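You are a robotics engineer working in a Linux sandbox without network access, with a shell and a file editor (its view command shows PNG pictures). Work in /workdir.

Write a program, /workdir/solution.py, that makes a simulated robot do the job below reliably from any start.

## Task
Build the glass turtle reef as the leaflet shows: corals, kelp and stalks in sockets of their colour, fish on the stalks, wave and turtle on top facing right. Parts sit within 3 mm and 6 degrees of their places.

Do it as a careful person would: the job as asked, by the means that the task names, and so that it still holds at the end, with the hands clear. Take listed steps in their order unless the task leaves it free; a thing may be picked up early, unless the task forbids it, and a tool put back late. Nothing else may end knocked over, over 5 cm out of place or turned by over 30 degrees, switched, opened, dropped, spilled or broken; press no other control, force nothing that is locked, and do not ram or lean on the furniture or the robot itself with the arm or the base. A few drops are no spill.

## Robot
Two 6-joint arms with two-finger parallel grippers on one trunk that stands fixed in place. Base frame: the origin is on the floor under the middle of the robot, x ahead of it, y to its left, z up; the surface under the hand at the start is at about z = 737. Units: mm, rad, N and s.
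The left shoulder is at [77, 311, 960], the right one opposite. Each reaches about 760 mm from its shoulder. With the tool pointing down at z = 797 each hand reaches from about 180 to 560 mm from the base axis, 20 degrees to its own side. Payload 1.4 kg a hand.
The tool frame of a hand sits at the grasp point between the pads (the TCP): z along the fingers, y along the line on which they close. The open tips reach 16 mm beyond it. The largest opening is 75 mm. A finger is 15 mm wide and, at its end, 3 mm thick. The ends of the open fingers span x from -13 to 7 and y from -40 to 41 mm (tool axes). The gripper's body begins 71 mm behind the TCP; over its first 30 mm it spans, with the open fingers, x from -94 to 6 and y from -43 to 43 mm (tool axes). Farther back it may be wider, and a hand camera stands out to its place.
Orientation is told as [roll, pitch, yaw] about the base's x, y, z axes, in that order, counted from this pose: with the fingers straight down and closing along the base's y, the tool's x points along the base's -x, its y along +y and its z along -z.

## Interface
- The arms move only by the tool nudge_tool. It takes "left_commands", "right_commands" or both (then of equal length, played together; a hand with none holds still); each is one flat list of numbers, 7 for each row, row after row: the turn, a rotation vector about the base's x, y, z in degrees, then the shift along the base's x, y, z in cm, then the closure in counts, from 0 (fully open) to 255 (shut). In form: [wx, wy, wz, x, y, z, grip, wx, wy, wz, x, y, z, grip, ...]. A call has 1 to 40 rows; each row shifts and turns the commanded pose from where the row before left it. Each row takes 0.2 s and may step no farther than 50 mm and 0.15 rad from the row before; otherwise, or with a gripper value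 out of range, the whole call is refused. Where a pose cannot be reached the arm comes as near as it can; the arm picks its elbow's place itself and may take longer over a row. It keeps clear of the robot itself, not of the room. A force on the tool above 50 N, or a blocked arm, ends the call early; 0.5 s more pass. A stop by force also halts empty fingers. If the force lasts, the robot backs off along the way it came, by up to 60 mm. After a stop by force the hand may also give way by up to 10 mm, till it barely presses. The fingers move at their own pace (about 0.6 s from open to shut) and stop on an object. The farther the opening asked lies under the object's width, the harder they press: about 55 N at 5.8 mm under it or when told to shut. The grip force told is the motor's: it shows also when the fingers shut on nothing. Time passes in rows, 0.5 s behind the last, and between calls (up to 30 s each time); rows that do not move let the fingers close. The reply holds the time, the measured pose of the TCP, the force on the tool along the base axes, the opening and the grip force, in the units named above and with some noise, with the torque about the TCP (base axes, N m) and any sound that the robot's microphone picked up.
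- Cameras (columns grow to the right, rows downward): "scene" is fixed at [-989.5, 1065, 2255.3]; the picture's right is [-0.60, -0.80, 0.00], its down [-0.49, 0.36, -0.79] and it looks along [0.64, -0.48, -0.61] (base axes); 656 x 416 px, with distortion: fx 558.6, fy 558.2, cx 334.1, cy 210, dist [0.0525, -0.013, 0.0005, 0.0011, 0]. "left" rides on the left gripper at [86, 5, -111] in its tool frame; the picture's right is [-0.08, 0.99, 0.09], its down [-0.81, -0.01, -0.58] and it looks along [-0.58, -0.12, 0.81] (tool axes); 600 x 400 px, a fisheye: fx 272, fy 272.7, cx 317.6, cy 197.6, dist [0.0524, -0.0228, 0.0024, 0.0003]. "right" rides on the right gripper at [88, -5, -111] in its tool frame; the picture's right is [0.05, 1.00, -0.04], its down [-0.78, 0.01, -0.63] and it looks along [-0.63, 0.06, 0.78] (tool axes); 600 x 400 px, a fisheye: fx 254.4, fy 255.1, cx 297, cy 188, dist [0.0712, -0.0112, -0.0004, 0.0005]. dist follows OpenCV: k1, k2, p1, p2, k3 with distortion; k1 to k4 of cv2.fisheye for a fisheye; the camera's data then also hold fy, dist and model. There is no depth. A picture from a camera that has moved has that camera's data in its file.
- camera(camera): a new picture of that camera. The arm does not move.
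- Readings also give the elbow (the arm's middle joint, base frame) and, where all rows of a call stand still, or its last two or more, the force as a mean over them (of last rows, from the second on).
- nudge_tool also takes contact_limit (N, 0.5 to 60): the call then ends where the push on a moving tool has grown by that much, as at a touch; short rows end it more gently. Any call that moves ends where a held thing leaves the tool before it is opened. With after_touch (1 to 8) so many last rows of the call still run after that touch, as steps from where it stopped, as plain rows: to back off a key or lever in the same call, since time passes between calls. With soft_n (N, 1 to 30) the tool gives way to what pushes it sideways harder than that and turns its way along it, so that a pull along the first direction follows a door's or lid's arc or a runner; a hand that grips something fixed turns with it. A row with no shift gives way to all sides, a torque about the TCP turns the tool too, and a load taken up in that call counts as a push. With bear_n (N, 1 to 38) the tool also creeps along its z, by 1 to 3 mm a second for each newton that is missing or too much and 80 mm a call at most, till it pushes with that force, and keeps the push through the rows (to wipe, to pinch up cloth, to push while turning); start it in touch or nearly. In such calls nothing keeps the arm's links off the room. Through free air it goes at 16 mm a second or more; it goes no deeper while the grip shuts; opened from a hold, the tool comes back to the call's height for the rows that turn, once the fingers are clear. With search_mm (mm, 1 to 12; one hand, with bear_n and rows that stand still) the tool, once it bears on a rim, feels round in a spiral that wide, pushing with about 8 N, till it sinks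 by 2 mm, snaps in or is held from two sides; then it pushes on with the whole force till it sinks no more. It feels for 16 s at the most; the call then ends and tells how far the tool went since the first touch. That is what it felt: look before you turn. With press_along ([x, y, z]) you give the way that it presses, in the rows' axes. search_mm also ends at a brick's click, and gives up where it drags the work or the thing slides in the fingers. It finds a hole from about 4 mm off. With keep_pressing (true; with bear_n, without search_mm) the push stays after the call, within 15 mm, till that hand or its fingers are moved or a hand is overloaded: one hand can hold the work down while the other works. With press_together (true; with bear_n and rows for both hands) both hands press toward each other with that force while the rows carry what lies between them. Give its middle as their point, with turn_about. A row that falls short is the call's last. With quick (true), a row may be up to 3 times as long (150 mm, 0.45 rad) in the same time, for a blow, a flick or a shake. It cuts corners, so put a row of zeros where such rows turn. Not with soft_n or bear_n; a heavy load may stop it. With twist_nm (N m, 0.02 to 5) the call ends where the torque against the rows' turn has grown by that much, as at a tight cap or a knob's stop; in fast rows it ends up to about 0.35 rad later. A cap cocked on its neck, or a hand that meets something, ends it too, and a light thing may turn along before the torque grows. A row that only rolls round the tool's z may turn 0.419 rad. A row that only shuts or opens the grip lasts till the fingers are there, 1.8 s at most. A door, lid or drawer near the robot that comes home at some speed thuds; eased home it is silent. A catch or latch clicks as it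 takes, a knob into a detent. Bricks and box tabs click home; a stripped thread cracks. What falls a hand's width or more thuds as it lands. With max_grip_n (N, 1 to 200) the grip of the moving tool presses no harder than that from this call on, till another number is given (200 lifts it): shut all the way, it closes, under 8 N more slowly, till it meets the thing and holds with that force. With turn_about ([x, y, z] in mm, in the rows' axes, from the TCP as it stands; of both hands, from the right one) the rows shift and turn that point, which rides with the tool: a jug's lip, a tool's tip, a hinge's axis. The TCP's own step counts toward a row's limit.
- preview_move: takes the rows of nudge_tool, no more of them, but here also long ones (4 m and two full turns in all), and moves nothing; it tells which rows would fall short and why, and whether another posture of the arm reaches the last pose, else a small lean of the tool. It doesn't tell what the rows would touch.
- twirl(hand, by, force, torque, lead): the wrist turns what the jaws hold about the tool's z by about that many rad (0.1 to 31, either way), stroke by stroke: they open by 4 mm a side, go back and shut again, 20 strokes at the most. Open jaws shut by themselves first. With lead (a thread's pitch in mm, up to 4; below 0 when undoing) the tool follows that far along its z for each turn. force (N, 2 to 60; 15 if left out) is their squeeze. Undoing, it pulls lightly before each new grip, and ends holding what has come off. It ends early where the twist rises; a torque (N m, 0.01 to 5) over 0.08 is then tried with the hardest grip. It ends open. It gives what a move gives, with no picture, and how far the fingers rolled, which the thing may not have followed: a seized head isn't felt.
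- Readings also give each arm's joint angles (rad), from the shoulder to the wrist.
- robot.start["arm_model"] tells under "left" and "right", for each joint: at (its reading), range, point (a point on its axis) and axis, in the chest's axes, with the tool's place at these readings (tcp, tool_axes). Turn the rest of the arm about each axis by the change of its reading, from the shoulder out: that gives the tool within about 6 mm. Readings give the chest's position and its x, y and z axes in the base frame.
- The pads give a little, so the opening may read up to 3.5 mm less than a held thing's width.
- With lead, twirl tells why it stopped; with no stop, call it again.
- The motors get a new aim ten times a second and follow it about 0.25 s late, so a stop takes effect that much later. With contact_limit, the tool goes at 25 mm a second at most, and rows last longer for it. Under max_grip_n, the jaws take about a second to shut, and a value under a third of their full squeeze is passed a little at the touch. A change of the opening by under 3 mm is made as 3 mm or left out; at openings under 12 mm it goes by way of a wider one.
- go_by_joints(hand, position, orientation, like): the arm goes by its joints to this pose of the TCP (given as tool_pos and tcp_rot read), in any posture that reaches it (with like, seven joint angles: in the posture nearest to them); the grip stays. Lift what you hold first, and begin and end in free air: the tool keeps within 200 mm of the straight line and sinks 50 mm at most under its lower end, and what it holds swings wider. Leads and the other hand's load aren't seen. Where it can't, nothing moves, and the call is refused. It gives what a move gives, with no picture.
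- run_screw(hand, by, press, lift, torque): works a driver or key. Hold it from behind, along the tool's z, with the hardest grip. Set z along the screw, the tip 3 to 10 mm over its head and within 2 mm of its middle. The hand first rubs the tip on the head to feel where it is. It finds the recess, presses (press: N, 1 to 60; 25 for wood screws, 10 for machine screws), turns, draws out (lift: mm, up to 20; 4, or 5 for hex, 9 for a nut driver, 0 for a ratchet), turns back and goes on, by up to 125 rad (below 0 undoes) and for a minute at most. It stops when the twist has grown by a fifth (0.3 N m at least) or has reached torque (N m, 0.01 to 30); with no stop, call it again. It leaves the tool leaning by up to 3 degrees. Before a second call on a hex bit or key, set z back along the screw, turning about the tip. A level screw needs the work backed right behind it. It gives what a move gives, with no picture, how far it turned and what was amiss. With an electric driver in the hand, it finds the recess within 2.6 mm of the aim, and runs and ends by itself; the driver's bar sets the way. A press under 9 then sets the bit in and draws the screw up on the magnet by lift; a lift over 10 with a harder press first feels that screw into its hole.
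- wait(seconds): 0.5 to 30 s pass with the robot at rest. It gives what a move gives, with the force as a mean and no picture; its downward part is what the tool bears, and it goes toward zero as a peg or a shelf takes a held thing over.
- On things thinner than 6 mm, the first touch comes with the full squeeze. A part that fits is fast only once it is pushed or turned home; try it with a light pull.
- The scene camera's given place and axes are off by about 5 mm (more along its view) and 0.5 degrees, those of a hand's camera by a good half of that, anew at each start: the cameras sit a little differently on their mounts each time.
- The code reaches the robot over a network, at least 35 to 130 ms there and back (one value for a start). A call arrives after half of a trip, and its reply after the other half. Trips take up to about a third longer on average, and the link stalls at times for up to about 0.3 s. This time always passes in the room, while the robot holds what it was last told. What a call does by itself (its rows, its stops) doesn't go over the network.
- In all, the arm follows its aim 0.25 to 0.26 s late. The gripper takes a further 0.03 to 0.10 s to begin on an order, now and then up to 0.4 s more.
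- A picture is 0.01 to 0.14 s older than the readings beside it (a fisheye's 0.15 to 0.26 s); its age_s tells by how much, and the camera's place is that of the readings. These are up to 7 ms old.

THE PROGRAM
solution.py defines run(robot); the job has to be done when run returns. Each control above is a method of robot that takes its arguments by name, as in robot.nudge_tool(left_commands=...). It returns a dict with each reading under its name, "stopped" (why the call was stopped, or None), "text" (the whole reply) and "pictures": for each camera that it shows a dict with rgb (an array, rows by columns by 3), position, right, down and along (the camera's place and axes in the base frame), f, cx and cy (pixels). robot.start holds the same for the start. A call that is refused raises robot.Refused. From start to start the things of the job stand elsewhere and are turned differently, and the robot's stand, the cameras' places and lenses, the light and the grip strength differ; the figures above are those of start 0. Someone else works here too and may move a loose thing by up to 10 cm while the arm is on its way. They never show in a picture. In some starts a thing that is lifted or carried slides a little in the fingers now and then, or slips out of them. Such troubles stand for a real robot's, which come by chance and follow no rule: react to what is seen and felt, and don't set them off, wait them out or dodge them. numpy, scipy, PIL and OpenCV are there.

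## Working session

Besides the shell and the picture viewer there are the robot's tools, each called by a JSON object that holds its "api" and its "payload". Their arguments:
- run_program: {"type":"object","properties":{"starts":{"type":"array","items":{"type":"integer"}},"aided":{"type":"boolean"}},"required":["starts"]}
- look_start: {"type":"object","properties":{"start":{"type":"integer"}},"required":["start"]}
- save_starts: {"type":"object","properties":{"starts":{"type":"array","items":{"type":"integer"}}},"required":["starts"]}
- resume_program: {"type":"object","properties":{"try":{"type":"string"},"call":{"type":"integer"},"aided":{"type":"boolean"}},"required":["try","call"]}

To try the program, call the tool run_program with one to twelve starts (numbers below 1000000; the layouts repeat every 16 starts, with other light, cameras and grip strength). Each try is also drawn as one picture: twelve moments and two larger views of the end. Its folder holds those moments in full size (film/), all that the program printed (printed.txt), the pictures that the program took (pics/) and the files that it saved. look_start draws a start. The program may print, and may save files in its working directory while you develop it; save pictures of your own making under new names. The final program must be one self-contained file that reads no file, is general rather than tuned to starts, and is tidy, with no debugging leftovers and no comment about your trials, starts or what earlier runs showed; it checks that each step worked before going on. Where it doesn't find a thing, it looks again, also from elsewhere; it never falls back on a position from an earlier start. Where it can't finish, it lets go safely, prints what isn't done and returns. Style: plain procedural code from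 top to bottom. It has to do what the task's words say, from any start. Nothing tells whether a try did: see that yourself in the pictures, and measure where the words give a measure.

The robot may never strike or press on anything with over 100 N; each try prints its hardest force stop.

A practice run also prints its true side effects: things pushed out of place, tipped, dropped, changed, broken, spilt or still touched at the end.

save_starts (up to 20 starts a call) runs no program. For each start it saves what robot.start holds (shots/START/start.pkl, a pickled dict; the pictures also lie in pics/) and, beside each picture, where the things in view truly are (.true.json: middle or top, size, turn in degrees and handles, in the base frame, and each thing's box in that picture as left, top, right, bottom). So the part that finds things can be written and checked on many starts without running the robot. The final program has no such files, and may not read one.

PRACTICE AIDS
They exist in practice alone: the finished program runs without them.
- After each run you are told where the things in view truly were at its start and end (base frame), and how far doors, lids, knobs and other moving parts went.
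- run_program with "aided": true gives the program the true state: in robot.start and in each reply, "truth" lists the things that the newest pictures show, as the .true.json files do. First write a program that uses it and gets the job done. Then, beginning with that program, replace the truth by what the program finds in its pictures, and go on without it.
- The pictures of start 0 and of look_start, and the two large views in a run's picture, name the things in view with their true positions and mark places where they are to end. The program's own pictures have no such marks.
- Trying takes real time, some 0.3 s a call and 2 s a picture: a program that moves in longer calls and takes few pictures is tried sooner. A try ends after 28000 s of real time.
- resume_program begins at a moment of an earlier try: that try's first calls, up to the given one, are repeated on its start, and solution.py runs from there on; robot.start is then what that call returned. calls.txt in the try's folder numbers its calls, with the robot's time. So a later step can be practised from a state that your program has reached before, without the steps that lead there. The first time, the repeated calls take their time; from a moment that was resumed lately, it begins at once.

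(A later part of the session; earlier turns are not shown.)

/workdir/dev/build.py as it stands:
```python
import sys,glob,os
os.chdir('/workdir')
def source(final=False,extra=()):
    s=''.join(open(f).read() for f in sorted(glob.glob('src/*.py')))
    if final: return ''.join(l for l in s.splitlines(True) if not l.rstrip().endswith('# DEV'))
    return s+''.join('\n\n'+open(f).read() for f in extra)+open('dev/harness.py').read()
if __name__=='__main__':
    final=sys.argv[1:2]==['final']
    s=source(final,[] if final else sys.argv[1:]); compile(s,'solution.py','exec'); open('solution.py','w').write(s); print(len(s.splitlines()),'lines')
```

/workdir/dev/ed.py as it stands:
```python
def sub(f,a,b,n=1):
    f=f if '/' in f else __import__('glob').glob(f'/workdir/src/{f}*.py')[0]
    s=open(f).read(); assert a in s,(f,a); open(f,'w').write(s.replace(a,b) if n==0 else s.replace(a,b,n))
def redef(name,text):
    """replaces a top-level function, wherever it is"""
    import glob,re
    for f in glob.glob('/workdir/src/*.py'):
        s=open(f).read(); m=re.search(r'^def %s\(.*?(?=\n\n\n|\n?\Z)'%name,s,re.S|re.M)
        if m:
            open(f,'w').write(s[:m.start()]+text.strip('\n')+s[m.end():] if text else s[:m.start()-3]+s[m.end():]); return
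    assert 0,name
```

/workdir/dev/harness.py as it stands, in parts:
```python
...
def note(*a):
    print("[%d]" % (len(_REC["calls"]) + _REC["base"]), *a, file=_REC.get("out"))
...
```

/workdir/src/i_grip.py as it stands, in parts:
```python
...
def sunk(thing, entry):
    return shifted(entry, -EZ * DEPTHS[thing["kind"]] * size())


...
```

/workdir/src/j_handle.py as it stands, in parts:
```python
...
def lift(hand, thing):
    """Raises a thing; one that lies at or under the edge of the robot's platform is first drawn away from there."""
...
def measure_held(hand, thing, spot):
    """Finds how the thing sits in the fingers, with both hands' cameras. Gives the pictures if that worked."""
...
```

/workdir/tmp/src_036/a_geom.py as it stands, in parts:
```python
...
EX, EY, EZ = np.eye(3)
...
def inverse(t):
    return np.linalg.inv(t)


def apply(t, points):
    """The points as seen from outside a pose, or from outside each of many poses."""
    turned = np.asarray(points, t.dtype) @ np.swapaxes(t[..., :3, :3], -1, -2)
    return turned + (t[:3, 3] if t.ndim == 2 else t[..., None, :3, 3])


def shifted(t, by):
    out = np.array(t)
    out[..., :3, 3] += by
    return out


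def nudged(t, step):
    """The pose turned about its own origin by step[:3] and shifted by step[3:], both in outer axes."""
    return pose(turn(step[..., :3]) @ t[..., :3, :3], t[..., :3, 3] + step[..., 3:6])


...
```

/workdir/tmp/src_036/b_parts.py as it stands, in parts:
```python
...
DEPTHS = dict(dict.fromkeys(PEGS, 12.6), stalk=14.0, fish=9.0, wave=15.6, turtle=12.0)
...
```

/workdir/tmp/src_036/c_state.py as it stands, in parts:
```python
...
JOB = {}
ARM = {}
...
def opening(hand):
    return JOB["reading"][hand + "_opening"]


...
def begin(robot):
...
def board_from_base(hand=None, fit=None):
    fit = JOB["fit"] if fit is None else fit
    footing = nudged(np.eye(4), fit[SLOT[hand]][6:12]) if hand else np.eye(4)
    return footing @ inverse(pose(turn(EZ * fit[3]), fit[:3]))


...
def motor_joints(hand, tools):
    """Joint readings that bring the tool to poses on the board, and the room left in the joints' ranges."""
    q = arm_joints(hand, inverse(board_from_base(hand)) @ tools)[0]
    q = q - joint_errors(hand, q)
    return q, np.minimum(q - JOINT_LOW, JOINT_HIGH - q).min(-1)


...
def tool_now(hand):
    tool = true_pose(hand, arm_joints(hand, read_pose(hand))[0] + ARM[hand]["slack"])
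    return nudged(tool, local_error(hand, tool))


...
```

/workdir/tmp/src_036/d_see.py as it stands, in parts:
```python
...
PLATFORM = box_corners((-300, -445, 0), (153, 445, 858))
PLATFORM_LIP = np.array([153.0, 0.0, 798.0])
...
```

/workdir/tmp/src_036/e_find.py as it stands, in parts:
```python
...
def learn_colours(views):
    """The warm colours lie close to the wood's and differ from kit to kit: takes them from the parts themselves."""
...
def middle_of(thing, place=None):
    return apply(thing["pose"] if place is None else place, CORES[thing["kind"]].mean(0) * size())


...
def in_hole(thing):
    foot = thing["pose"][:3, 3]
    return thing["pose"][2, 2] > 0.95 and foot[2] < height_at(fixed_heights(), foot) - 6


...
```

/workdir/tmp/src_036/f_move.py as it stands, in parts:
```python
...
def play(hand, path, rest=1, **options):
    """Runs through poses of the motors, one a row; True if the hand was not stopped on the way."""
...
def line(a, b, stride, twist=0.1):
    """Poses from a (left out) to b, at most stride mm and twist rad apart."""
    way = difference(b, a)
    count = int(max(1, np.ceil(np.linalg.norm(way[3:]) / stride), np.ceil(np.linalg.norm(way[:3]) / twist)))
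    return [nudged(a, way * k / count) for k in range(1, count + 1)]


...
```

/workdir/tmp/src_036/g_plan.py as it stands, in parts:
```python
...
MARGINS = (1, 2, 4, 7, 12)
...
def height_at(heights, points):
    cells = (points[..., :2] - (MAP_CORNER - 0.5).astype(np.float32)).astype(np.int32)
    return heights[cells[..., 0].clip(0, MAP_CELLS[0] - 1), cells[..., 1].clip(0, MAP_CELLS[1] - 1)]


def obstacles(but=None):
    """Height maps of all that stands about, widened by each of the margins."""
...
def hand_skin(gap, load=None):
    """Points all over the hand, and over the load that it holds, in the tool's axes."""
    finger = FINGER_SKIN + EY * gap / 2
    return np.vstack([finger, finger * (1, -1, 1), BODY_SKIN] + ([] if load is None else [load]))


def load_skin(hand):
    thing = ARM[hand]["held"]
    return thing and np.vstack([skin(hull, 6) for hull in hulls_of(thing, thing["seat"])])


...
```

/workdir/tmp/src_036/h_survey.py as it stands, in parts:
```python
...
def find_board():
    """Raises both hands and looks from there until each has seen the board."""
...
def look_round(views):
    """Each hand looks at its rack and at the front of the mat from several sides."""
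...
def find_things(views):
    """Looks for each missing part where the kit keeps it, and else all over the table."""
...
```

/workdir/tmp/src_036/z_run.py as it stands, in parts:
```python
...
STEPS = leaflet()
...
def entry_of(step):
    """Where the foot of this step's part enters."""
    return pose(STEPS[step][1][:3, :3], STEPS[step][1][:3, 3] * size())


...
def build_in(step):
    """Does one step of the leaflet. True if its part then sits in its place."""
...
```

{"api": "run_program", "payload": {"starts": [221,253,237,285,269,333,349,365,381,397]}}

```text
start 221: the program ran to its end; ended at 376 s after 178 calls; force stops 0; side effects: none; picture: runs/038_start221/film.png
truly, at the start (base frame, mm): brain coral middle [365.0, -241.0, 786.0], turned 16.0 degrees; anemone middle [461.0, 211.0, 788.0], turned -102.0 degrees; tube sponge middle [326.0, 199.0, 790.0], turned -4.0 degrees; fish stalk middle [432.0, -235.0, 796.0], turned 166.0 degrees; staghorn coral middle [452.0, 314.0, 791.0], turned 12.0 degrees; kelp frond middle [394.0, 205.0, 802.0], turned -112.0 degrees; tube sponge middle [317.0, 302.0, 790.0], turned -28.0 degrees; fish stalk middle [423.0, -132.0, 796.0], turned 137.0 degrees; staghorn coral middle [384.0, 308.0, 791.0], turned -119.0 degrees; kelp frond middle [491.0, -127.0, 802.0], turned 5.0 degrees; tube sponge middle [428.0, -184.0, 790.0], turned -70.0 degrees; fish stalk middle [332.0, -132.0, 794.0], turned 82.0 degrees; staghorn coral middle [500.0, -229.0, 791.0], turned 108.0 degrees; anemone middle [389.0, 256.0, 788.0], turned 138.0 degrees; brain coral middle [321.0, 251.0, 786.0], turned -156.0 degrees; little fish middle [246.0, 283.0, 782.0], turned -85.0 degrees
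truly, at the end (base frame, mm): brain coral middle [365.0, -241.0, 786.0], turned 16.0 degrees; anemone middle [461.0, 211.0, 788.0], turned -102.0 degrees; tube sponge middle [326.0, 199.0, 790.0], turned -4.0 degrees; fish stalk middle [432.0, -235.0, 796.0], turned 166.0 degrees; staghorn coral middle [452.0, 314.0, 791.0], turned 12.0 degrees; kelp frond middle [394.0, 205.0, 802.0], turned -112.0 degrees; tube sponge middle [317.0, 302.0, 790.0], turned -28.0 degrees; fish stalk middle [423.0, -132.0, 796.0], turned 137.0 degrees; staghorn coral middle [384.0, 308.0, 791.0], turned -119.0 degrees; kelp frond middle [491.0, -127.0, 802.0], turned 5.0 degrees; tube sponge middle [428.0, -184.0, 790.0], turned -70.0 degrees; fish stalk middle [332.0, -132.0, 794.0], turned 82.0 degrees; staghorn coral middle [500.0, -229.0, 791.0], turned 108.0 degrees; anemone middle [389.0, 256.0, 788.0], turned 138.0 degrees; brain coral middle [321.0, 251.0, 786.0], turned -156.0 degrees; little fish middle [246.0, 283.0, 782.0], turned -85.0 degrees

start 253: the program ran to its end; ended at 460 s after 219 calls; force stops 0; side effects: none; picture: runs/038_start253/film.png
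truly, at the start (base frame, mm): brain coral middle [365.0, -241.0, 786.0], turned 16.0 degrees; anemone middle [461.0, 211.0, 788.0], turned -102.0 degrees; tube sponge middle [326.0, 199.0, 790.0], turned -4.0 degrees; fish stalk middle [432.0, -235.0, 796.0], turned 166.0 degrees; staghorn coral middle [452.0, 314.0, 791.0], turned 12.0 degrees; kelp frond middle [394.0, 205.0, 802.0], turned -112.0 degrees; tube sponge middle [317.0, 302.0, 790.0], turned -28.0 degrees; fish stalk middle [423.0, -132.0, 796.0], turned 137.0 degrees; staghorn coral middle [384.0, 308.0, 791.0], turned -119.0 degrees; kelp frond middle [491.0, -127.0, 802.0], turned 5.0 degrees; tube sponge middle [428.0, -184.0, 790.0], turned -70.0 degrees; fish stalk middle [332.0, -132.0, 794.0], turned 82.0 degrees; staghorn coral middle [500.0, -229.0, 791.0], turned 108.0 degrees; anemone middle [389.0, 256.0, 788.0], turned 138.0 degrees; brain coral middle [321.0, 251.0, 786.0], turned -156.0 degrees; little fish middle [246.0, 283.0, 782.0], turned -85.0 degrees
truly, at the end (base frame, mm): brain coral middle [365.0, -241.0, 786.0], turned 16.0 degrees; anemone middle [461.0, 211.0, 788.0], turned -102.0 degrees; tube sponge middle [326.0, 199.0, 790.0], turned -4.0 degrees; fish stalk middle [432.0, -235.0, 796.0], turned 166.0 degrees; staghorn coral middle [452.0, 314.0, 791.0], turned 12.0 degrees; kelp frond middle [394.0, 205.0, 802.0], turned -112.0 degrees; tube sponge middle [317.0, 302.0, 790.0], turned -28.0 degrees; fish stalk middle [423.0, -132.0, 796.0], turned 137.0 degrees; staghorn coral middle [384.0, 308.0, 791.0], turned -119.0 degrees; kelp frond middle [491.0, -127.0, 802.0], turned 5.0 degrees; tube sponge middle [428.0, -184.0, 790.0], turned -70.0 degrees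; fish stalk middle [332.0, -132.0, 794.0], turned 82.0 degrees; staghorn coral middle [500.0, -229.0, 791.0], turned 108.0 degrees; anemone middle [389.0, 257.0, 788.0], turned 138.0 degrees; brain coral middle [321.0, 251.0, 786.0], turned -156.0 degrees; little fish middle [246.0, 283.0, 782.0], turned -85.0 degrees

start 237: the program ran to its end; ended at 394 s after 206 calls; force stops 0; side effects: none; picture: runs/038_start237/film.png
truly, at the start (base frame, mm): brain coral middle [365.0, -241.0, 786.0], turned 16.0 degrees; anemone middle [461.0, 211.0, 788.0], turned -102.0 degrees; tube sponge middle [326.0, 199.0, 790.0], turned -4.0 degrees; fish stalk middle [432.0, -235.0, 796.0], turned 166.0 degrees; staghorn coral middle [452.0, 314.0, 791.0], turned 12.0 degrees; kelp frond middle [394.0, 205.0, 802.0], turned -112.0 degrees; tube sponge middle [317.0, 302.0, 790.0], turned -28.0 degrees; fish stalk middle [423.0, -132.0, 796.0], turned 137.0 degrees; staghorn coral middle [384.0, 308.0, 791.0], turned -119.0 degrees; kelp frond middle [491.0, -127.0, 802.0], turned 5.0 degrees; tube sponge middle [428.0, -184.0, 790.0], turned -70.0 degrees; fish stalk middle [332.0, -132.0, 794.0], turned 82.0 degrees; staghorn coral middle [500.0, -229.0, 791.0], turned 108.0 degrees; anemone middle [389.0, 256.0, 788.0], turned 138.0 degrees; brain coral middle [321.0, 251.0, 786.0], turned -156.0 degrees; little fish middle [246.0, 283.0, 782.0], turned -85.0 degrees
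truly, at the end (base frame, mm): brain coral middle [365.0, -241.0, 786.0], turned 16.0 degrees; anemone middle [461.0, 211.0, 788.0], turned -102.0 degrees; tube sponge middle [326.0, 199.0, 790.0], turned -4.0 degrees; fish stalk middle [432.0, -235.0, 796.0], turned 166.0 degrees; staghorn coral middle [452.0, 314.0, 791.0], turned 12.0 degrees; kelp frond middle [394.0, 205.0, 802.0], turned -112.0 degrees; tube sponge middle [317.0, 302.0, 790.0], turned -28.0 degrees; fish stalk middle [423.0, -132.0, 796.0], turned 137.0 degrees; staghorn coral middle [385.0, 308.0, 791.0], turned -119.0 degrees; kelp frond middle [491.0, -127.0, 802.0], turned 5.0 degrees; tube sponge middle [428.0, -184.0, 790.0], turned -70.0 degrees; fish stalk middle [332.0, -132.0, 794.0], turned 82.0 degrees; staghorn coral middle [500.0, -229.0, 791.0], turned 108.0 degrees; anemone middle [389.0, 256.0, 788.0], turned 138.0 degrees; brain coral middle [321.0, 251.0, 786.0], turned -156.0 degrees; little fish middle [246.0, 283.0, 782.0], turned -85.0 degrees

start 285: the program ran to its end; ended at 404 s after 193 calls; force stops 0; side effects: none; picture: runs/038_start285/film.png
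truly, at the start (base frame, mm): brain coral middle [365.0, -241.0, 786.0], turned 16.0 degrees; anemone middle [461.0, 211.0, 788.0], turned -102.0 degrees; tube sponge middle [326.0, 199.0, 790.0], turned -4.0 degrees; fish stalk middle [432.0, -235.0, 796.0], turned 166.0 degrees; staghorn coral middle [452.0, 314.0, 791.0], turned 12.0 degrees; kelp frond middle [394.0, 205.0, 802.0], turned -112.0 degrees; tube sponge middle [317.0, 302.0, 790.0], turned -28.0 degrees; fish stalk middle [423.0, -132.0, 796.0], turned 137.0 degrees; staghorn coral middle [384.0, 308.0, 791.0], turned -119.0 degrees; kelp frond middle [491.0, -127.0, 802.0], turned 5.0 degrees; tube sponge middle [428.0, -184.0, 790.0], turned -70.0 degrees; fish stalk middle [332.0, -132.0, 794.0], turned 82.0 degrees; staghorn coral middle [500.0, -229.0, 791.0], turned 108.0 degrees; anemone middle [389.0, 256.0, 788.0], turned 138.0 degrees; brain coral middle [321.0, 251.0, 786.0], turned -156.0 degrees; little fish middle [246.0, 283.0, 782.0], turned -85.0 degrees
truly, at the end (base frame, mm): brain coral middle [365.0, -241.0, 786.0], turned 16.0 degrees; anemone middle [461.0, 211.0, 788.0], turned -102.0 degrees; tube sponge middle [326.0, 199.0, 790.0], turned -4.0 degrees; fish stalk middle [433.0, -235.0, 796.0], turned 166.0 degrees; staghorn coral middle [452.0, 314.0, 791.0], turned 12.0 degrees; kelp frond middle [394.0, 205.0, 802.0], turned -112.0 degrees; tube sponge middle [317.0, 302.0, 790.0], turned -28.0 degrees; kelp frond middle [491.0, -127.0, 802.0], turned 5.0 degrees; tube sponge middle [428.0, -184.0, 790.0], turned -70.0 degrees; fish stalk middle [332.0, -132.0, 794.0], turned 82.0 degrees; staghorn coral middle [500.0, -229.0, 791.0], turned 108.0 degrees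; brain coral middle [322.0, 251.0, 786.0], turned -156.0 degrees; little fish middle [246.0, 283.0, 782.0], turned -85.0 degrees; little fish middle [252.0, 210.0, 782.0], turned -84.0 degrees; little fish middle [285.0, -166.0, 782.0], turned -85.0 degrees; breaking wave middle [414.0, 28.0, 844.0], turned -85.0 degrees

start 269: the program ran to its end; ended at 466 s after 251 calls; force stops 0; side effects: none; picture: runs/038_start269/film.png
truly, at the start (base frame, mm): brain coral middle [365.0, -241.0, 786.0], turned 16.0 degrees; anemone middle [461.0, 211.0, 788.0], turned -102.0 degrees; tube sponge middle [326.0, 199.0, 790.0], turned -4.0 degrees; fish stalk middle [432.0, -235.0, 796.0], turned 166.0 degrees; staghorn coral middle [452.0, 314.0, 791.0], turned 12.0 degrees; kelp frond middle [394.0, 205.0, 802.0], turned -112.0 degrees; tube sponge middle [317.0, 302.0, 790.0], turned -28.0 degrees; fish stalk middle [423.0, -132.0, 796.0], turned 137.0 degrees; staghorn coral middle [384.0, 308.0, 791.0], turned -119.0 degrees; kelp frond middle [491.0, -127.0, 802.0], turned 5.0 degrees; tube sponge middle [428.0, -184.0, 790.0], turned -70.0 degrees; fish stalk middle [332.0, -132.0, 794.0], turned 82.0 degrees; staghorn coral middle [500.0, -229.0, 791.0], turned 108.0 degrees; anemone middle [389.0, 256.0, 788.0], turned 138.0 degrees; brain coral middle [321.0, 251.0, 786.0], turned -156.0 degrees; little fish middle [246.0, 283.0, 782.0], turned -85.0 degrees
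truly, at the end (base frame, mm): brain coral middle [370.0, -240.0, 786.0], turned 15.0 degrees; anemone middle [474.0, 210.0, 788.0], turned -103.0 degrees; tube sponge middle [339.0, 200.0, 790.0], turned -5.0 degrees; fish stalk middle [437.0, -236.0, 796.0], turned 165.0 degrees; staghorn coral middle [467.0, 312.0, 791.0], turned 11.0 degrees; kelp frond middle [406.0, 204.0, 802.0], turned -113.0 degrees; tube sponge middle [331.0, 303.0, 790.0], turned -29.0 degrees; fish stalk middle [430.0, -133.0, 796.0], turned 136.0 degrees; staghorn coral middle [399.0, 307.0, 791.0], turned -120.0 degrees; kelp frond middle [498.0, -129.0, 802.0], turned 4.0 degrees; tube sponge middle [434.0, -185.0, 790.0], turned -71.0 degrees; fish stalk middle [339.0, -131.0, 794.0], turned 81.0 degrees; staghorn coral middle [505.0, -231.0, 791.0], turned 107.0 degrees; anemone middle [403.0, 256.0, 788.0], turned 137.0 degrees; brain coral middle [335.0, 251.0, 786.0], turned -157.0 degrees; little fish middle [260.0, 285.0, 782.0], turned -86.0 degrees

start 333: the program ran to its end; ended at 533 s after 261 calls; force stops 0; side effects: none; picture: runs/038_start333/film.png
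truly, at the start (base frame, mm): brain coral middle [365.0, -241.0, 786.0], turned 16.0 degrees; anemone middle [461.0, 211.0, 788.0], turned -102.0 degrees; tube sponge middle [326.0, 199.0, 790.0], turned -4.0 degrees; fish stalk middle [432.0, -235.0, 796.0], turned 166.0 degrees; staghorn coral middle [452.0, 314.0, 791.0], turned 12.0 degrees; kelp frond middle [394.0, 205.0, 802.0], turned -112.0 degrees; tube sponge middle [317.0, 302.0, 790.0], turned -28.0 degrees; fish stalk middle [423.0, -132.0, 796.0], turned 137.0 degrees; staghorn coral middle [384.0, 308.0, 791.0], turned -119.0 degrees; kelp frond middle [491.0, -127.0, 802.0], turned 5.0 degrees; tube sponge middle [428.0, -184.0, 790.0], turned -70.0 degrees; fish stalk middle [332.0, -132.0, 794.0], turned 82.0 degrees; staghorn coral middle [500.0, -229.0, 791.0], turned 108.0 degrees; anemone middle [389.0, 256.0, 788.0], turned 138.0 degrees; brain coral middle [321.0, 251.0, 786.0], turned -156.0 degrees; little fish middle [246.0, 283.0, 782.0], turned -85.0 degrees
truly, at the end (base frame, mm): brain coral middle [365.0, -241.0, 786.0], turned 16.0 degrees; anemone middle [462.0, 211.0, 788.0], turned -102.0 degrees; tube sponge middle [327.0, 199.0, 790.0], turned -4.0 degrees; fish stalk middle [433.0, -235.0, 796.0], turned 166.0 degrees; staghorn coral middle [453.0, 314.0, 791.0], turned 12.0 degrees; kelp frond middle [394.0, 205.0, 802.0], turned -112.0 degrees; tube sponge middle [318.0, 302.0, 790.0], turned -28.0 degrees; fish stalk middle [424.0, -132.0, 796.0], turned 137.0 degrees; staghorn coral middle [385.0, 308.0, 791.0], turned -119.0 degrees; kelp frond middle [491.0, -127.0, 802.0], turned 5.0 degrees; tube sponge middle [428.0, -184.0, 790.0], turned -70.0 degrees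; fish stalk middle [332.0, -132.0, 794.0], turned 82.0 degrees; staghorn coral middle [500.0, -229.0, 791.0], turned 108.0 degrees; anemone middle [390.0, 257.0, 788.0], turned 138.0 degrees; brain coral middle [322.0, 251.0, 786.0], turned -156.0 degrees; little fish middle [246.0, 283.0, 782.0], turned -85.0 degrees

start 349: the program ran to its end; ended at 355 s after 179 calls; force stops 0; side effects: none; picture: runs/038_start349/film.png
truly, at the start (base frame, mm): brain coral middle [365.0, -241.0, 786.0], turned 16.0 degrees; anemone middle [461.0, 211.0, 788.0], turned -102.0 degrees; tube sponge middle [326.0, 199.0, 790.0], turned -4.0 degrees; fish stalk middle [432.0, -235.0, 796.0], turned 166.0 degrees; staghorn coral middle [452.0, 314.0, 791.0], turned 12.0 degrees; kelp frond middle [394.0, 205.0, 802.0], turned -112.0 degrees; tube sponge middle [317.0, 302.0, 790.0], turned -28.0 degrees; fish stalk middle [423.0, -132.0, 796.0], turned 137.0 degrees; staghorn coral middle [384.0, 308.0, 791.0], turned -119.0 degrees; kelp frond middle [491.0, -127.0, 802.0], turned 5.0 degrees; tube sponge middle [428.0, -184.0, 790.0], turned -70.0 degrees; fish stalk middle [332.0, -132.0, 794.0], turned 82.0 degrees; staghorn coral middle [500.0, -229.0, 791.0], turned 108.0 degrees; anemone middle [389.0, 256.0, 788.0], turned 138.0 degrees; brain coral middle [321.0, 251.0, 786.0], turned -156.0 degrees; little fish middle [246.0, 283.0, 782.0], turned -85.0 degrees
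truly, at the end (base frame, mm): brain coral middle [365.0, -241.0, 786.0], turned 16.0 degrees; anemone middle [461.0, 211.0, 788.0], turned -102.0 degrees; tube sponge middle [326.0, 199.0, 790.0], turned -4.0 degrees; fish stalk middle [432.0, -235.0, 796.0], turned 166.0 degrees; staghorn coral middle [452.0, 314.0, 791.0], turned 12.0 degrees; kelp frond middle [394.0, 205.0, 802.0], turned -112.0 degrees; tube sponge middle [317.0, 302.0, 790.0], turned -28.0 degrees; fish stalk middle [423.0, -132.0, 796.0], turned 137.0 degrees; staghorn coral middle [385.0, 308.0, 791.0], turned -119.0 degrees; kelp frond middle [491.0, -127.0, 802.0], turned 5.0 degrees; tube sponge middle [428.0, -184.0, 790.0], turned -70.0 degrees; fish stalk middle [332.0, -132.0, 794.0], turned 82.0 degrees; staghorn coral middle [500.0, -229.0, 791.0], turned 108.0 degrees; anemone middle [389.0, 256.0, 788.0], turned 138.0 degrees; brain coral middle [321.0, 251.0, 786.0], turned -156.0 degrees; little fish middle [246.0, 283.0, 782.0], turned -85.0 degrees

start 365: the program ran to its end; ended at 386 s after 198 calls; force stops 0; side effects: none; picture: runs/038_start365/film.png
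truly, at the start (base frame, mm): brain coral middle [365.0, -241.0, 786.0], turned 16.0 degrees; anemone middle [461.0, 211.0, 788.0], turned -102.0 degrees; tube sponge middle [326.0, 199.0, 790.0], turned -4.0 degrees; fish stalk middle [432.0, -235.0, 796.0], turned 166.0 degrees; staghorn coral middle [452.0, 314.0, 791.0], turned 12.0 degrees; kelp frond middle [394.0, 205.0, 802.0], turned -112.0 degrees; tube sponge middle [317.0, 302.0, 790.0], turned -28.0 degrees; fish stalk middle [423.0, -132.0, 796.0], turned 137.0 degrees; staghorn coral middle [384.0, 308.0, 791.0], turned -119.0 degrees; kelp frond middle [491.0, -127.0, 802.0], turned 5.0 degrees; tube sponge middle [428.0, -184.0, 790.0], turned -70.0 degrees; fish stalk middle [332.0, -132.0, 794.0], turned 82.0 degrees; staghorn coral middle [500.0, -229.0, 791.0], turned 108.0 degrees; anemone middle [389.0, 256.0, 788.0], turned 138.0 degrees; brain coral middle [321.0, 251.0, 786.0], turned -156.0 degrees; little fish middle [246.0, 283.0, 782.0], turned -85.0 degrees
truly, at the end (base frame, mm): brain coral middle [365.0, -241.0, 786.0], turned 16.0 degrees; anemone middle [463.0, 211.0, 788.0], turned -103.0 degrees; tube sponge middle [328.0, 200.0, 790.0], turned -4.0 degrees; fish stalk middle [433.0, -235.0, 796.0], turned 165.0 degrees; staghorn coral middle [454.0, 313.0, 791.0], turned 12.0 degrees; kelp frond middle [395.0, 205.0, 802.0], turned -113.0 degrees; tube sponge middle [319.0, 302.0, 790.0], turned -28.0 degrees; fish stalk middle [424.0, -132.0, 796.0], turned 136.0 degrees; staghorn coral middle [387.0, 308.0, 791.0], turned -119.0 degrees; kelp frond middle [492.0, -127.0, 802.0], turned 4.0 degrees; tube sponge middle [429.0, -184.0, 790.0], turned -71.0 degrees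; fish stalk middle [333.0, -131.0, 794.0], turned 81.0 degrees; staghorn coral middle [501.0, -229.0, 791.0], turned 107.0 degrees; anemone middle [391.0, 257.0, 788.0], turned 138.0 degrees; brain coral middle [323.0, 251.0, 786.0], turned -156.0 degrees; little fish middle [248.0, 283.0, 782.0], turned -85.0 degrees

start 381: the program ran to its end; ended at 367 s after 190 calls; force stops 0; side effects: none; picture: runs/038_start381/film.png
truly, at the start (base frame, mm): brain coral middle [365.0, -241.0, 786.0], turned 16.0 degrees; anemone middle [461.0, 211.0, 788.0], turned -102.0 degrees; tube sponge middle [326.0, 199.0, 790.0], turned -4.0 degrees; fish stalk middle [432.0, -235.0, 796.0], turned 166.0 degrees; staghorn coral middle [452.0, 314.0, 791.0], turned 12.0 degrees; kelp frond middle [394.0, 205.0, 802.0], turned -112.0 degrees; tube sponge middle [317.0, 302.0, 790.0], turned -28.0 degrees; fish stalk middle [423.0, -132.0, 796.0], turned 137.0 degrees; staghorn coral middle [384.0, 308.0, 791.0], turned -119.0 degrees; kelp frond middle [491.0, -127.0, 802.0], turned 5.0 degrees; tube sponge middle [428.0, -184.0, 790.0], turned -70.0 degrees; fish stalk middle [332.0, -132.0, 794.0], turned 82.0 degrees; staghorn coral middle [500.0, -229.0, 791.0], turned 108.0 degrees; anemone middle [389.0, 256.0, 788.0], turned 138.0 degrees; brain coral middle [321.0, 251.0, 786.0], turned -156.0 degrees; little fish middle [246.0, 283.0, 782.0], turned -85.0 degrees
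truly, at the end (base frame, mm): brain coral middle [367.0, -241.0, 786.0], turned 16.0 degrees; anemone middle [465.0, 211.0, 788.0], turned -103.0 degrees; tube sponge middle [330.0, 200.0, 790.0], turned -4.0 degrees; fish stalk middle [434.0, -235.0, 796.0], turned 165.0 degrees; staghorn coral middle [457.0, 313.0, 791.0], turned 12.0 degrees; kelp frond middle [398.0, 205.0, 802.0], turned -113.0 degrees; tube sponge middle [322.0, 302.0, 790.0], turned -29.0 degrees; fish stalk middle [426.0, -133.0, 796.0], turned 136.0 degrees; staghorn coral middle [389.0, 308.0, 791.0], turned -119.0 degrees; kelp frond middle [493.0, -128.0, 802.0], turned 4.0 degrees; tube sponge middle [430.0, -184.0, 790.0], turned -71.0 degrees; fish stalk middle [334.0, -131.0, 794.0], turned 81.0 degrees; staghorn coral middle [502.0, -230.0, 791.0], turned 107.0 degrees; anemone middle [393.0, 256.0, 788.0], turned 138.0 degrees; brain coral middle [326.0, 251.0, 786.0], turned -156.0 degrees; little fish middle [250.0, 283.0, 782.0], turned -85.0 degrees

start 397: the program ran to its end; ended at 400 s after 235 calls; force stops 0; side effects: none; picture: runs/038_start397/film.png
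truly, at the start (base frame, mm): brain coral middle [365.0, -241.0, 786.0], turned 16.0 degrees; anemone middle [461.0, 211.0, 788.0], turned -102.0 degrees; tube sponge middle [326.0, 199.0, 790.0], turned -4.0 degrees; fish stalk middle [432.0, -235.0, 796.0], turned 166.0 degrees; staghorn coral middle [452.0, 314.0, 791.0], turned 12.0 degrees; kelp frond middle [394.0, 205.0, 802.0], turned -112.0 degrees; tube sponge middle [317.0, 302.0, 790.0], turned -28.0 degrees; fish stalk middle [423.0, -132.0, 796.0], turned 137.0 degrees; staghorn coral middle [384.0, 308.0, 791.0], turned -119.0 degrees; kelp frond middle [491.0, -127.0, 802.0], turned 5.0 degrees; tube sponge middle [428.0, -184.0, 790.0], turned -70.0 degrees; fish stalk middle [332.0, -132.0, 794.0], turned 82.0 degrees; staghorn coral middle [500.0, -229.0, 791.0], turned 108.0 degrees; anemone middle [389.0, 256.0, 788.0], turned 138.0 degrees; brain coral middle [321.0, 251.0, 786.0], turned -156.0 degrees; little fish middle [246.0, 283.0, 782.0], turned -85.0 degrees
truly, at the end (base frame, mm): brain coral middle [365.0, -241.0, 786.0], turned 16.0 degrees; anemone middle [461.0, 211.0, 788.0], turned -102.0 degrees; tube sponge middle [326.0, 199.0, 790.0], turned -4.0 degrees; fish stalk middle [432.0, -235.0, 796.0], turned 166.0 degrees; staghorn coral middle [452.0, 314.0, 791.0], turned 12.0 degrees; kelp frond middle [394.0, 205.0, 802.0], turned -112.0 degrees; tube sponge middle [317.0, 302.0, 790.0], turned -28.0 degrees; fish stalk middle [423.0, -133.0, 796.0], turned 137.0 degrees; staghorn coral middle [385.0, 308.0, 791.0], turned -119.0 degrees; kelp frond middle [491.0, -127.0, 802.0], turned 5.0 degrees; tube sponge middle [428.0, -184.0, 790.0], turned -70.0 degrees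; fish stalk middle [332.0, -132.0, 794.0], turned 82.0 degrees; staghorn coral middle [500.0, -229.0, 791.0], turned 108.0 degrees; anemone middle [389.0, 256.0, 788.0], turned 138.0 degrees; brain coral middle [322.0, 250.0, 786.0], turned -156.0 degrees; little fish middle [246.0, 283.0, 782.0], turned -85.0 degrees
```

```bash
cd /workdir && dev/st runs/038_*; for s in 221 253 237 285 269 333 349 365 381 397; do echo == $s; dev/nt 038_start$s | grep -E "TAKE wave|WAYOUT|DROP|FAILED wave|ODD|HELD wave" | head -12 | cut -c1-120; done
```

```text
038_start221 18wave@0:SSISITHHTrHTrrH1 19turt@138:TrrH1  real 591 s cpu 79 s
038_start237 18wave@0:(X)x4SSScSTHHTrrrH1 .  real 763 s cpu 68 s
038_start253 18wave@0:SSISIXISItIITHHTHTH1 19turt@181:TrH1  real 680 s cpu 100 s
038_start269 18wave@0:(X)x4SSSTHHHtHHTH1 19turt@174:TXDSSTH1  real 1222 s cpu 96 s
038_start285 18wave@0:SSSTHXDSSTHrHH1 .  real 679 s cpu 70 s
038_start333 18wave@0:(X)x4(S)x5cTHHHTrHrHTrHrH1 .  real 926 s cpu 99 s
038_start349 18wave@0:(X)x4SSSTHHTH2 .  real 578 s cpu 56 s
038_start365 18wave@0:(X)x4SSScSTHHTH1 19turt@157:TrrH1  real 764 s cpu 63 s
038_start381 18wave@0:(X)x4SSSTHHTHTH1 19turt@150:rTH1  real 1032 s cpu 57 s
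038_start397 18wave@0:SSSTHHH2TrH8 19turt@200:TrH1  real 951 s cpu 60 s
== 221
[41] ODD wave 3099 22 5.7 40
[51] TAKE wave left gap 38.6 of 40.0 lean 10 [ 10.52  -7.23 102.79]
[52] WAYOUT 21 [ -6.29 -11.95 -25.02  27.21   3.8   31.46]
[61] HELD wave 3 share 0.45 sd 0.3 [-1.75 -2.13  2.25 -2.51 -1.3  -8.81]
[73] HELD wave 3 share 0.54 sd 0.1 [-3.05 -2.69  2.95  1.41 -5.19 -3.02]
[81] TAKE wave right gap 21.6 of 20.4 lean 39 [-13.26   7.14  61.2 ]
[95] HELD wave 3 share 0.75 sd 0.2 [ 0.66 -1.97  1.24  1.75 -0.97  0.47]
[103] TAKE wave left gap 21.3 of 21.6 lean 43 [  3.83   0.   112.2 ]
[118] HELD wave 3 share 0.56 sd 0.2 [ 0.23 -0.74  2.21 -0.52  0.46  0.62]
== 253
[42] ODD wave 3127 26 5.4 27
[55] FAILED wave left
[64] ODD wave 3129 21 7.9 27
[76] TAKE wave right gap 0.0 of 27.0 lean 9 [ 42.7  -11.95  82.29]
[78] FAILED wave right
[87] ODD wave 3116 15 5.5 38
[97] TAKE wave right gap 37.1 of 38.0 lean 9 [ 16.67  -7.58 105.53]
[98] WAYOUT 21 [ -8.8   -5.97 -26.95  27.2   -2.    31.75]
[107] HELD wave 3 share 0.64 sd 0.1 [-3.3   1.09 -0.06 -0.44  0.98 -5.74]
[119] HELD wave 3 share 0.65 sd 0.1 [-0.53  0.11 -1.21  0.79  1.1   0.26]
[126] TAKE wave left gap 23.8 of 23.5 lean 58 [ 0.    0.   16.48]
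[140] HELD wave 3 share 0.53 sd 0.2 [ 1.46 -1.58  1.12  0.69 -0.94 -0.39]
== 237
[75] FAILED wave right
[97] TAKE wave left gap 32.8 of 31.9 lean 8 [28.84 -0.   84.46]
[98] WAYOUT 14 [  2.64  10.24 -14.27  22.94  -5.2   18.21]
[106] HELD wave 3 share 0.68 sd 0.1 [ 0.19 -4.47 -1.09  1.01  0.69  1.93]
[119] HELD wave 3 share 0.69 sd 0.2 [-3.85 -1.2   0.19  1.32 -3.71 -0.62]
[129] TAKE wave right gap 21.4 of 21.8 lean 80 [  3.86   0.   113.3 ]
[144] HELD wave 3 share 0.60 sd 0.3 [-0.84  0.48  1.02 -1.54 -1.37 -0.94]
== 285
[54] TAKE wave right gap 31.2 of 31.6 lean 14 [28.56 -0.   83.64]
[55] WAYOUT 11 [11.28  6.11 -7.55 20.12  1.7  18.1 ]
[63] HELD wave 3 share 0.62 sd 0.5 [-10.79  -8.73  -0.4   -5.42  -0.35 -20.57]
[63] WAYOUT 10 [ 9.82  6.28 -3.57 18.47 -2.03  6.12]
[64] DROPPED wave [-212.98  113.66    9.31]
[65] FAILED wave right
[100] TAKE wave right gap 19.2 of 19.1 lean 22 [  4.22  -0.08 109.11]
[101] WAYOUT 54 [-19.21 -20.68 -14.39  38.41 -40.94  57.57]
[110] HELD wave 3 share 0.60 sd 0.2 [ 0.87  0.08  0.5  -3.22  5.13 -3.31]
[122] HELD wave 3 share 0.60 sd 0.2 [-0.28 -0.29  0.67  0.22  5.98 -4.72]
[122] FAILED wave right
[136] HELD wave 3 share 0.60 sd 0.2 [ 0.24 -0.89 -0.2   0.83 -0.03 -0.23]
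== 269
[69] TAKE wave right gap 34.4 of 31.6 lean 14 [28.56 -0.   83.64]
[70] WAYOUT 14 [ 7.9   2.73  2.34 25.39 -1.97 18.56]
[78] HELD wave 3 share 0.45 sd 0.2 [ -4.24 -22.33  -2.7    2.39   1.12 -18.64]
[78] WAYOUT 13 [ 4.51 12.77 -3.02 18.03 -1.82 17.5 ]
[86] HELD wave 3 share 0.44 sd 0.2 [ -9.88 -11.16   0.84   2.43  -2.37 -15.61]
[98] HELD wave 3 share 0.39 sd 0.3 [ 5.91  6.44  3.92 -4.47 -5.67 11.73]
[108] TAKE wave left gap 0.0 of 9.3 lean 56 [0.   0.   6.18]
[110] FAILED wave left
[122] HELD wave 3 share 0.34 sd 0.3 [  5.24 -10.24  -1.81  14.45   2.48   7.64]
[122] FAILED wave left
[133] HELD wave 3 share 0.40 sd 0.2 [ 4.98 -8.62  4.81 10.35  4.54  7.58]
[142] TAKE wave left gap 21.1 of 21.8 lean 50 [  3.86   0.   113.3 ]
== 333
[65] FAILED wave right
[105] TAKE wave left gap 32.8 of 31.6 lean 12 [28.56 -0.   83.64]
[106] WAYOUT 15 [ 7.42  3.53 -1.84 25.65 -8.53 19.46]
[114] HELD wave 3 share 0.55 sd 1.0 [-10.22  -8.2    3.64 -10.56  -0.12 -17.04]
[114] WAYOUT 10 [ 6.68  5.29 -2.81 18.86 -0.14  2.5 ]
[123] HELD wave 3 share 0.58 sd 0.2 [ -5.9   -2.91   1.03   1.22  -3.6  -11.8 ]
[136] HELD wave 3 share 0.39 sd 0.2 [-1.83  0.22 -2.42  0.63 -0.78  0.54]
[143] TAKE wave right gap 15.7 of 15.3 lean 84 [0.   0.   6.12]
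[157] HELD wave 3 share 0.44 sd 0.2 [ 0.89  0.94  0.21 -0.23  0.86 -0.12]
[157] FAILED wave left
[169] HELD wave 3 share 0.45 sd 0.2 [-0.6  -1.13  1.25  0.5   0.86 -0.06]
[179] TAKE wave left gap 23.0 of 21.8 lean 86 [  3.86   0.   113.3 ]
== 349
[67] TAKE wave right gap 33.4 of 31.6 lean 34 [28.56 -0.   83.64]
[68] WAYOUT 18 [ 24.3  -22.2  -19.5   18.88  -4.28  24.29]
[76] HELD wave 3 share 0.49 sd 0.2 [ 0.01 -1.85  1.35 -3.11  0.97  0.23]
[89] HELD wave 3 share 0.47 sd 0.2 [ 0.64  0.46 -0.58 -0.35 -0.22 -0.05]
[99] TAKE wave left gap 22.9 of 21.6 lean 53 [  3.83   0.   112.2 ]
[116] HELD wave 3 share 0.50 sd 0.2 [-2.67  0.27  2.48 -0.85 -3.98 -1.03]
== 365
[73] FAILED wave right
[94] TAKE wave right gap 32.8 of 31.9 lean 7 [28.84  0.   84.46]
[95] WAYOUT 11 [  0.53  10.09 -11.27  25.3   -0.09  20.64]
[104] HELD wave 3 share 0.59 sd 0.2 [ -6.2   -8.9   -2.69   5.34  -0.43 -12.25]
[116] HELD wave 3 share 0.74 sd 0.2 [-1.53  1.64 -4.71  3.03 -3.87 -3.53]
[123] TAKE wave left gap 19.7 of 19.3 lean 62 [  3.86   0.   113.3 ]
[138] HELD wave 3 share 0.65 sd 0.2 [-3.84  1.47 -0.03 -2.33 -6.15 -0.79]
== 381
[65] TAKE wave right gap 33.7 of 31.6 lean 23 [28.56  0.   83.64]
[66] WAYOUT 16 [ 11.89   3.39 -16.32  20.86  -2.64  22.55]
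[74] HELD wave 3 share 0.52 sd 0.2 [-13.94 -10.62  -2.55   4.52  -0.22 -18.49]
[87] HELD wave 3 share 0.52 sd 0.2 [15.25  2.21 -4.47  3.21  6.34 12.26]
[94] TAKE wave left gap 9.5 of 9.2 lean 59 [0.   0.   6.12]
[110] HELD wave 3 share 0.52 sd 0.3 [-0.67  1.36  0.56  1.23  1.23 -1.19]
[118] TAKE wave right gap 22.1 of 21.6 lean 55 [  3.83   0.   112.2 ]
[134] HELD wave 3 share 0.50 sd 0.4 [-0.08 -0.03  1.27 -0.61 -0.63  0.65]
== 397
[51] TAKE wave right gap 28.5 of 28.6 lean 43 [  3.82  -0.   111.18]
[52] WAYOUT 9 [13.95 -1.04 -9.54 11.89  0.84 16.56]
[60] HELD wave 3 share 0.60 sd 0.2 [-18.    -0.79  11.73 -23.52  -2.44 -35.09]
[60] WAYOUT 7 [ 7.46  0.65 -4.25 11.83  4.   11.97]
[68] HELD wave 3 share 0.53 sd 0.2 [-16.51   0.39  11.87 -21.27 -11.44 -28.9 ]
[80] HELD wave 3 share 0.72 sd 0.3 [ 3.76  3.98  5.1  -9.77  7.24  0.96]
[110] TAKE wave left gap 19.2 of 19.1 lean 15 [  3.83   0.   109.14]
[123] HELD wave 3 share 0.50 sd 0.2 [ 0.29  0.03  2.87 -0.1  -0.18  0.22]
```

```bash
cd /workdir && rm -rf tmp/src_038 && cp -r src tmp/src_038 && python3 - <<'E'
exec(open('dev/ed.py').read())
redef('way_out','''def ease_out(hand):
    """Eases what a hand holds away from the edge of the robot's platform, over what lies low in its way.

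    False if it was clear of that edge already.
    """
    load, maps = load_skin(hand), obstacles()
    points, from_lip = hand_skin(opening(hand), load), shifted(inverse(board_from_base()), -PLATFORM_LIP)
    for k in range(60):
        if not ARM[hand]["held"] or apply(from_lip @ tool_now(hand), load)[:, 0].min() > (16 if k else 10):
            break
        steps = JOB["random"].uniform(-1, 1, (300, 6))
        tried = nudged(tool_now(hand), steps * (0.04, 0.04, 0.04, 2, 2, 2.5)).astype(np.float32)
        cloud, (ahead, _, above) = apply(tried, points), apply(from_lip @ tried, points).T
        depths = np.array([height_at(heights, cloud) + m + 2 - cloud[..., 2] for heights, m in zip(maps, MARGINS)])
        near_edge = 4 + np.min([-ahead, above, PLATFORM[-1, 2] - PLATFORM_LIP[2] - above], 0)
        cost = (depths.max(2, initial=0, where=depths < 30).sum(0) + 4 * near_edge.max(0, initial=0)
                - 1.2 * ahead[-len(load):].min(0) + (steps ** 2).sum(1)
                - 200 * np.minimum(motor_joints(hand, tried)[1], 0.05))
        play(hand, [ARM[hand]["command"] @ inverse(tool_now(hand)) @ tried[cost.argmin()]], 0)
    if k: note("WAYOUT", k)  # DEV
    return k > 0
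''')
redef('lift','''def lift(hand, thing):
    """Raises a thing; one that lies at or under the edge of the robot's platform is first drawn away from there."""
    for _ in range(2):
        if thing["hand"] and not in_hole(thing) and ease_out(hand) and thing["hand"]:
            measure_held(hand, thing, middle_of(thing))
    start = ARM[hand]["command"]
    free = shifted(start, EZ * (DEPTHS[thing["kind"]] + 5))
    play(hand, line(start, free, 4) + line(free, shifted(start, EZ * 32), 10))
    return thing["hand"] == hand
''')
E
cat > dev/x_wave1.py <<'E'
_LIMIT=1300
def run(robot):
    begin(robot)
    views = look_round(find_board())
    learn_colours(views)
    find_things(views)
    JOB["things"] += [dict(kind=STEPS[k][0], pose=sunk(dict(kind=STEPS[k][0]), entry_of(k)), hand=None, spot=None, goal=k, vague=False, misses=0) for k in range(18)]
    build_in(18)
E
python3 dev/build.py dev/x_wave1.py; grep -n "way_out" src/*; dev/fn follow_load in_hole
```

```text
2286 lines
def follow_load(hand):
    """Keeps the pose of what a hand holds up to date, and notices when it has slipped out."""
    thing, slack = ARM[hand]["held"], JOB["reading"][hand + "_grasp_force"] < 2
    if thing and opening(hand) < (thing["width"] - 5 if slack else min(3.5, 0.5 * thing["width"])):
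        note("DROPPED", thing["kind"], thing["pose"][:3, 3])  # DEV
        ARM[hand]["held"] = None
        lose(thing)
    elif thing:
        thing["pose"] = tool_now(hand) @ thing["seat"]

def in_hole(thing):
    foot = thing["pose"][:3, 3]
    return thing["pose"][2, 2] > 0.95 and foot[2] < height_at(fixed_heights(), foot) - 6
```

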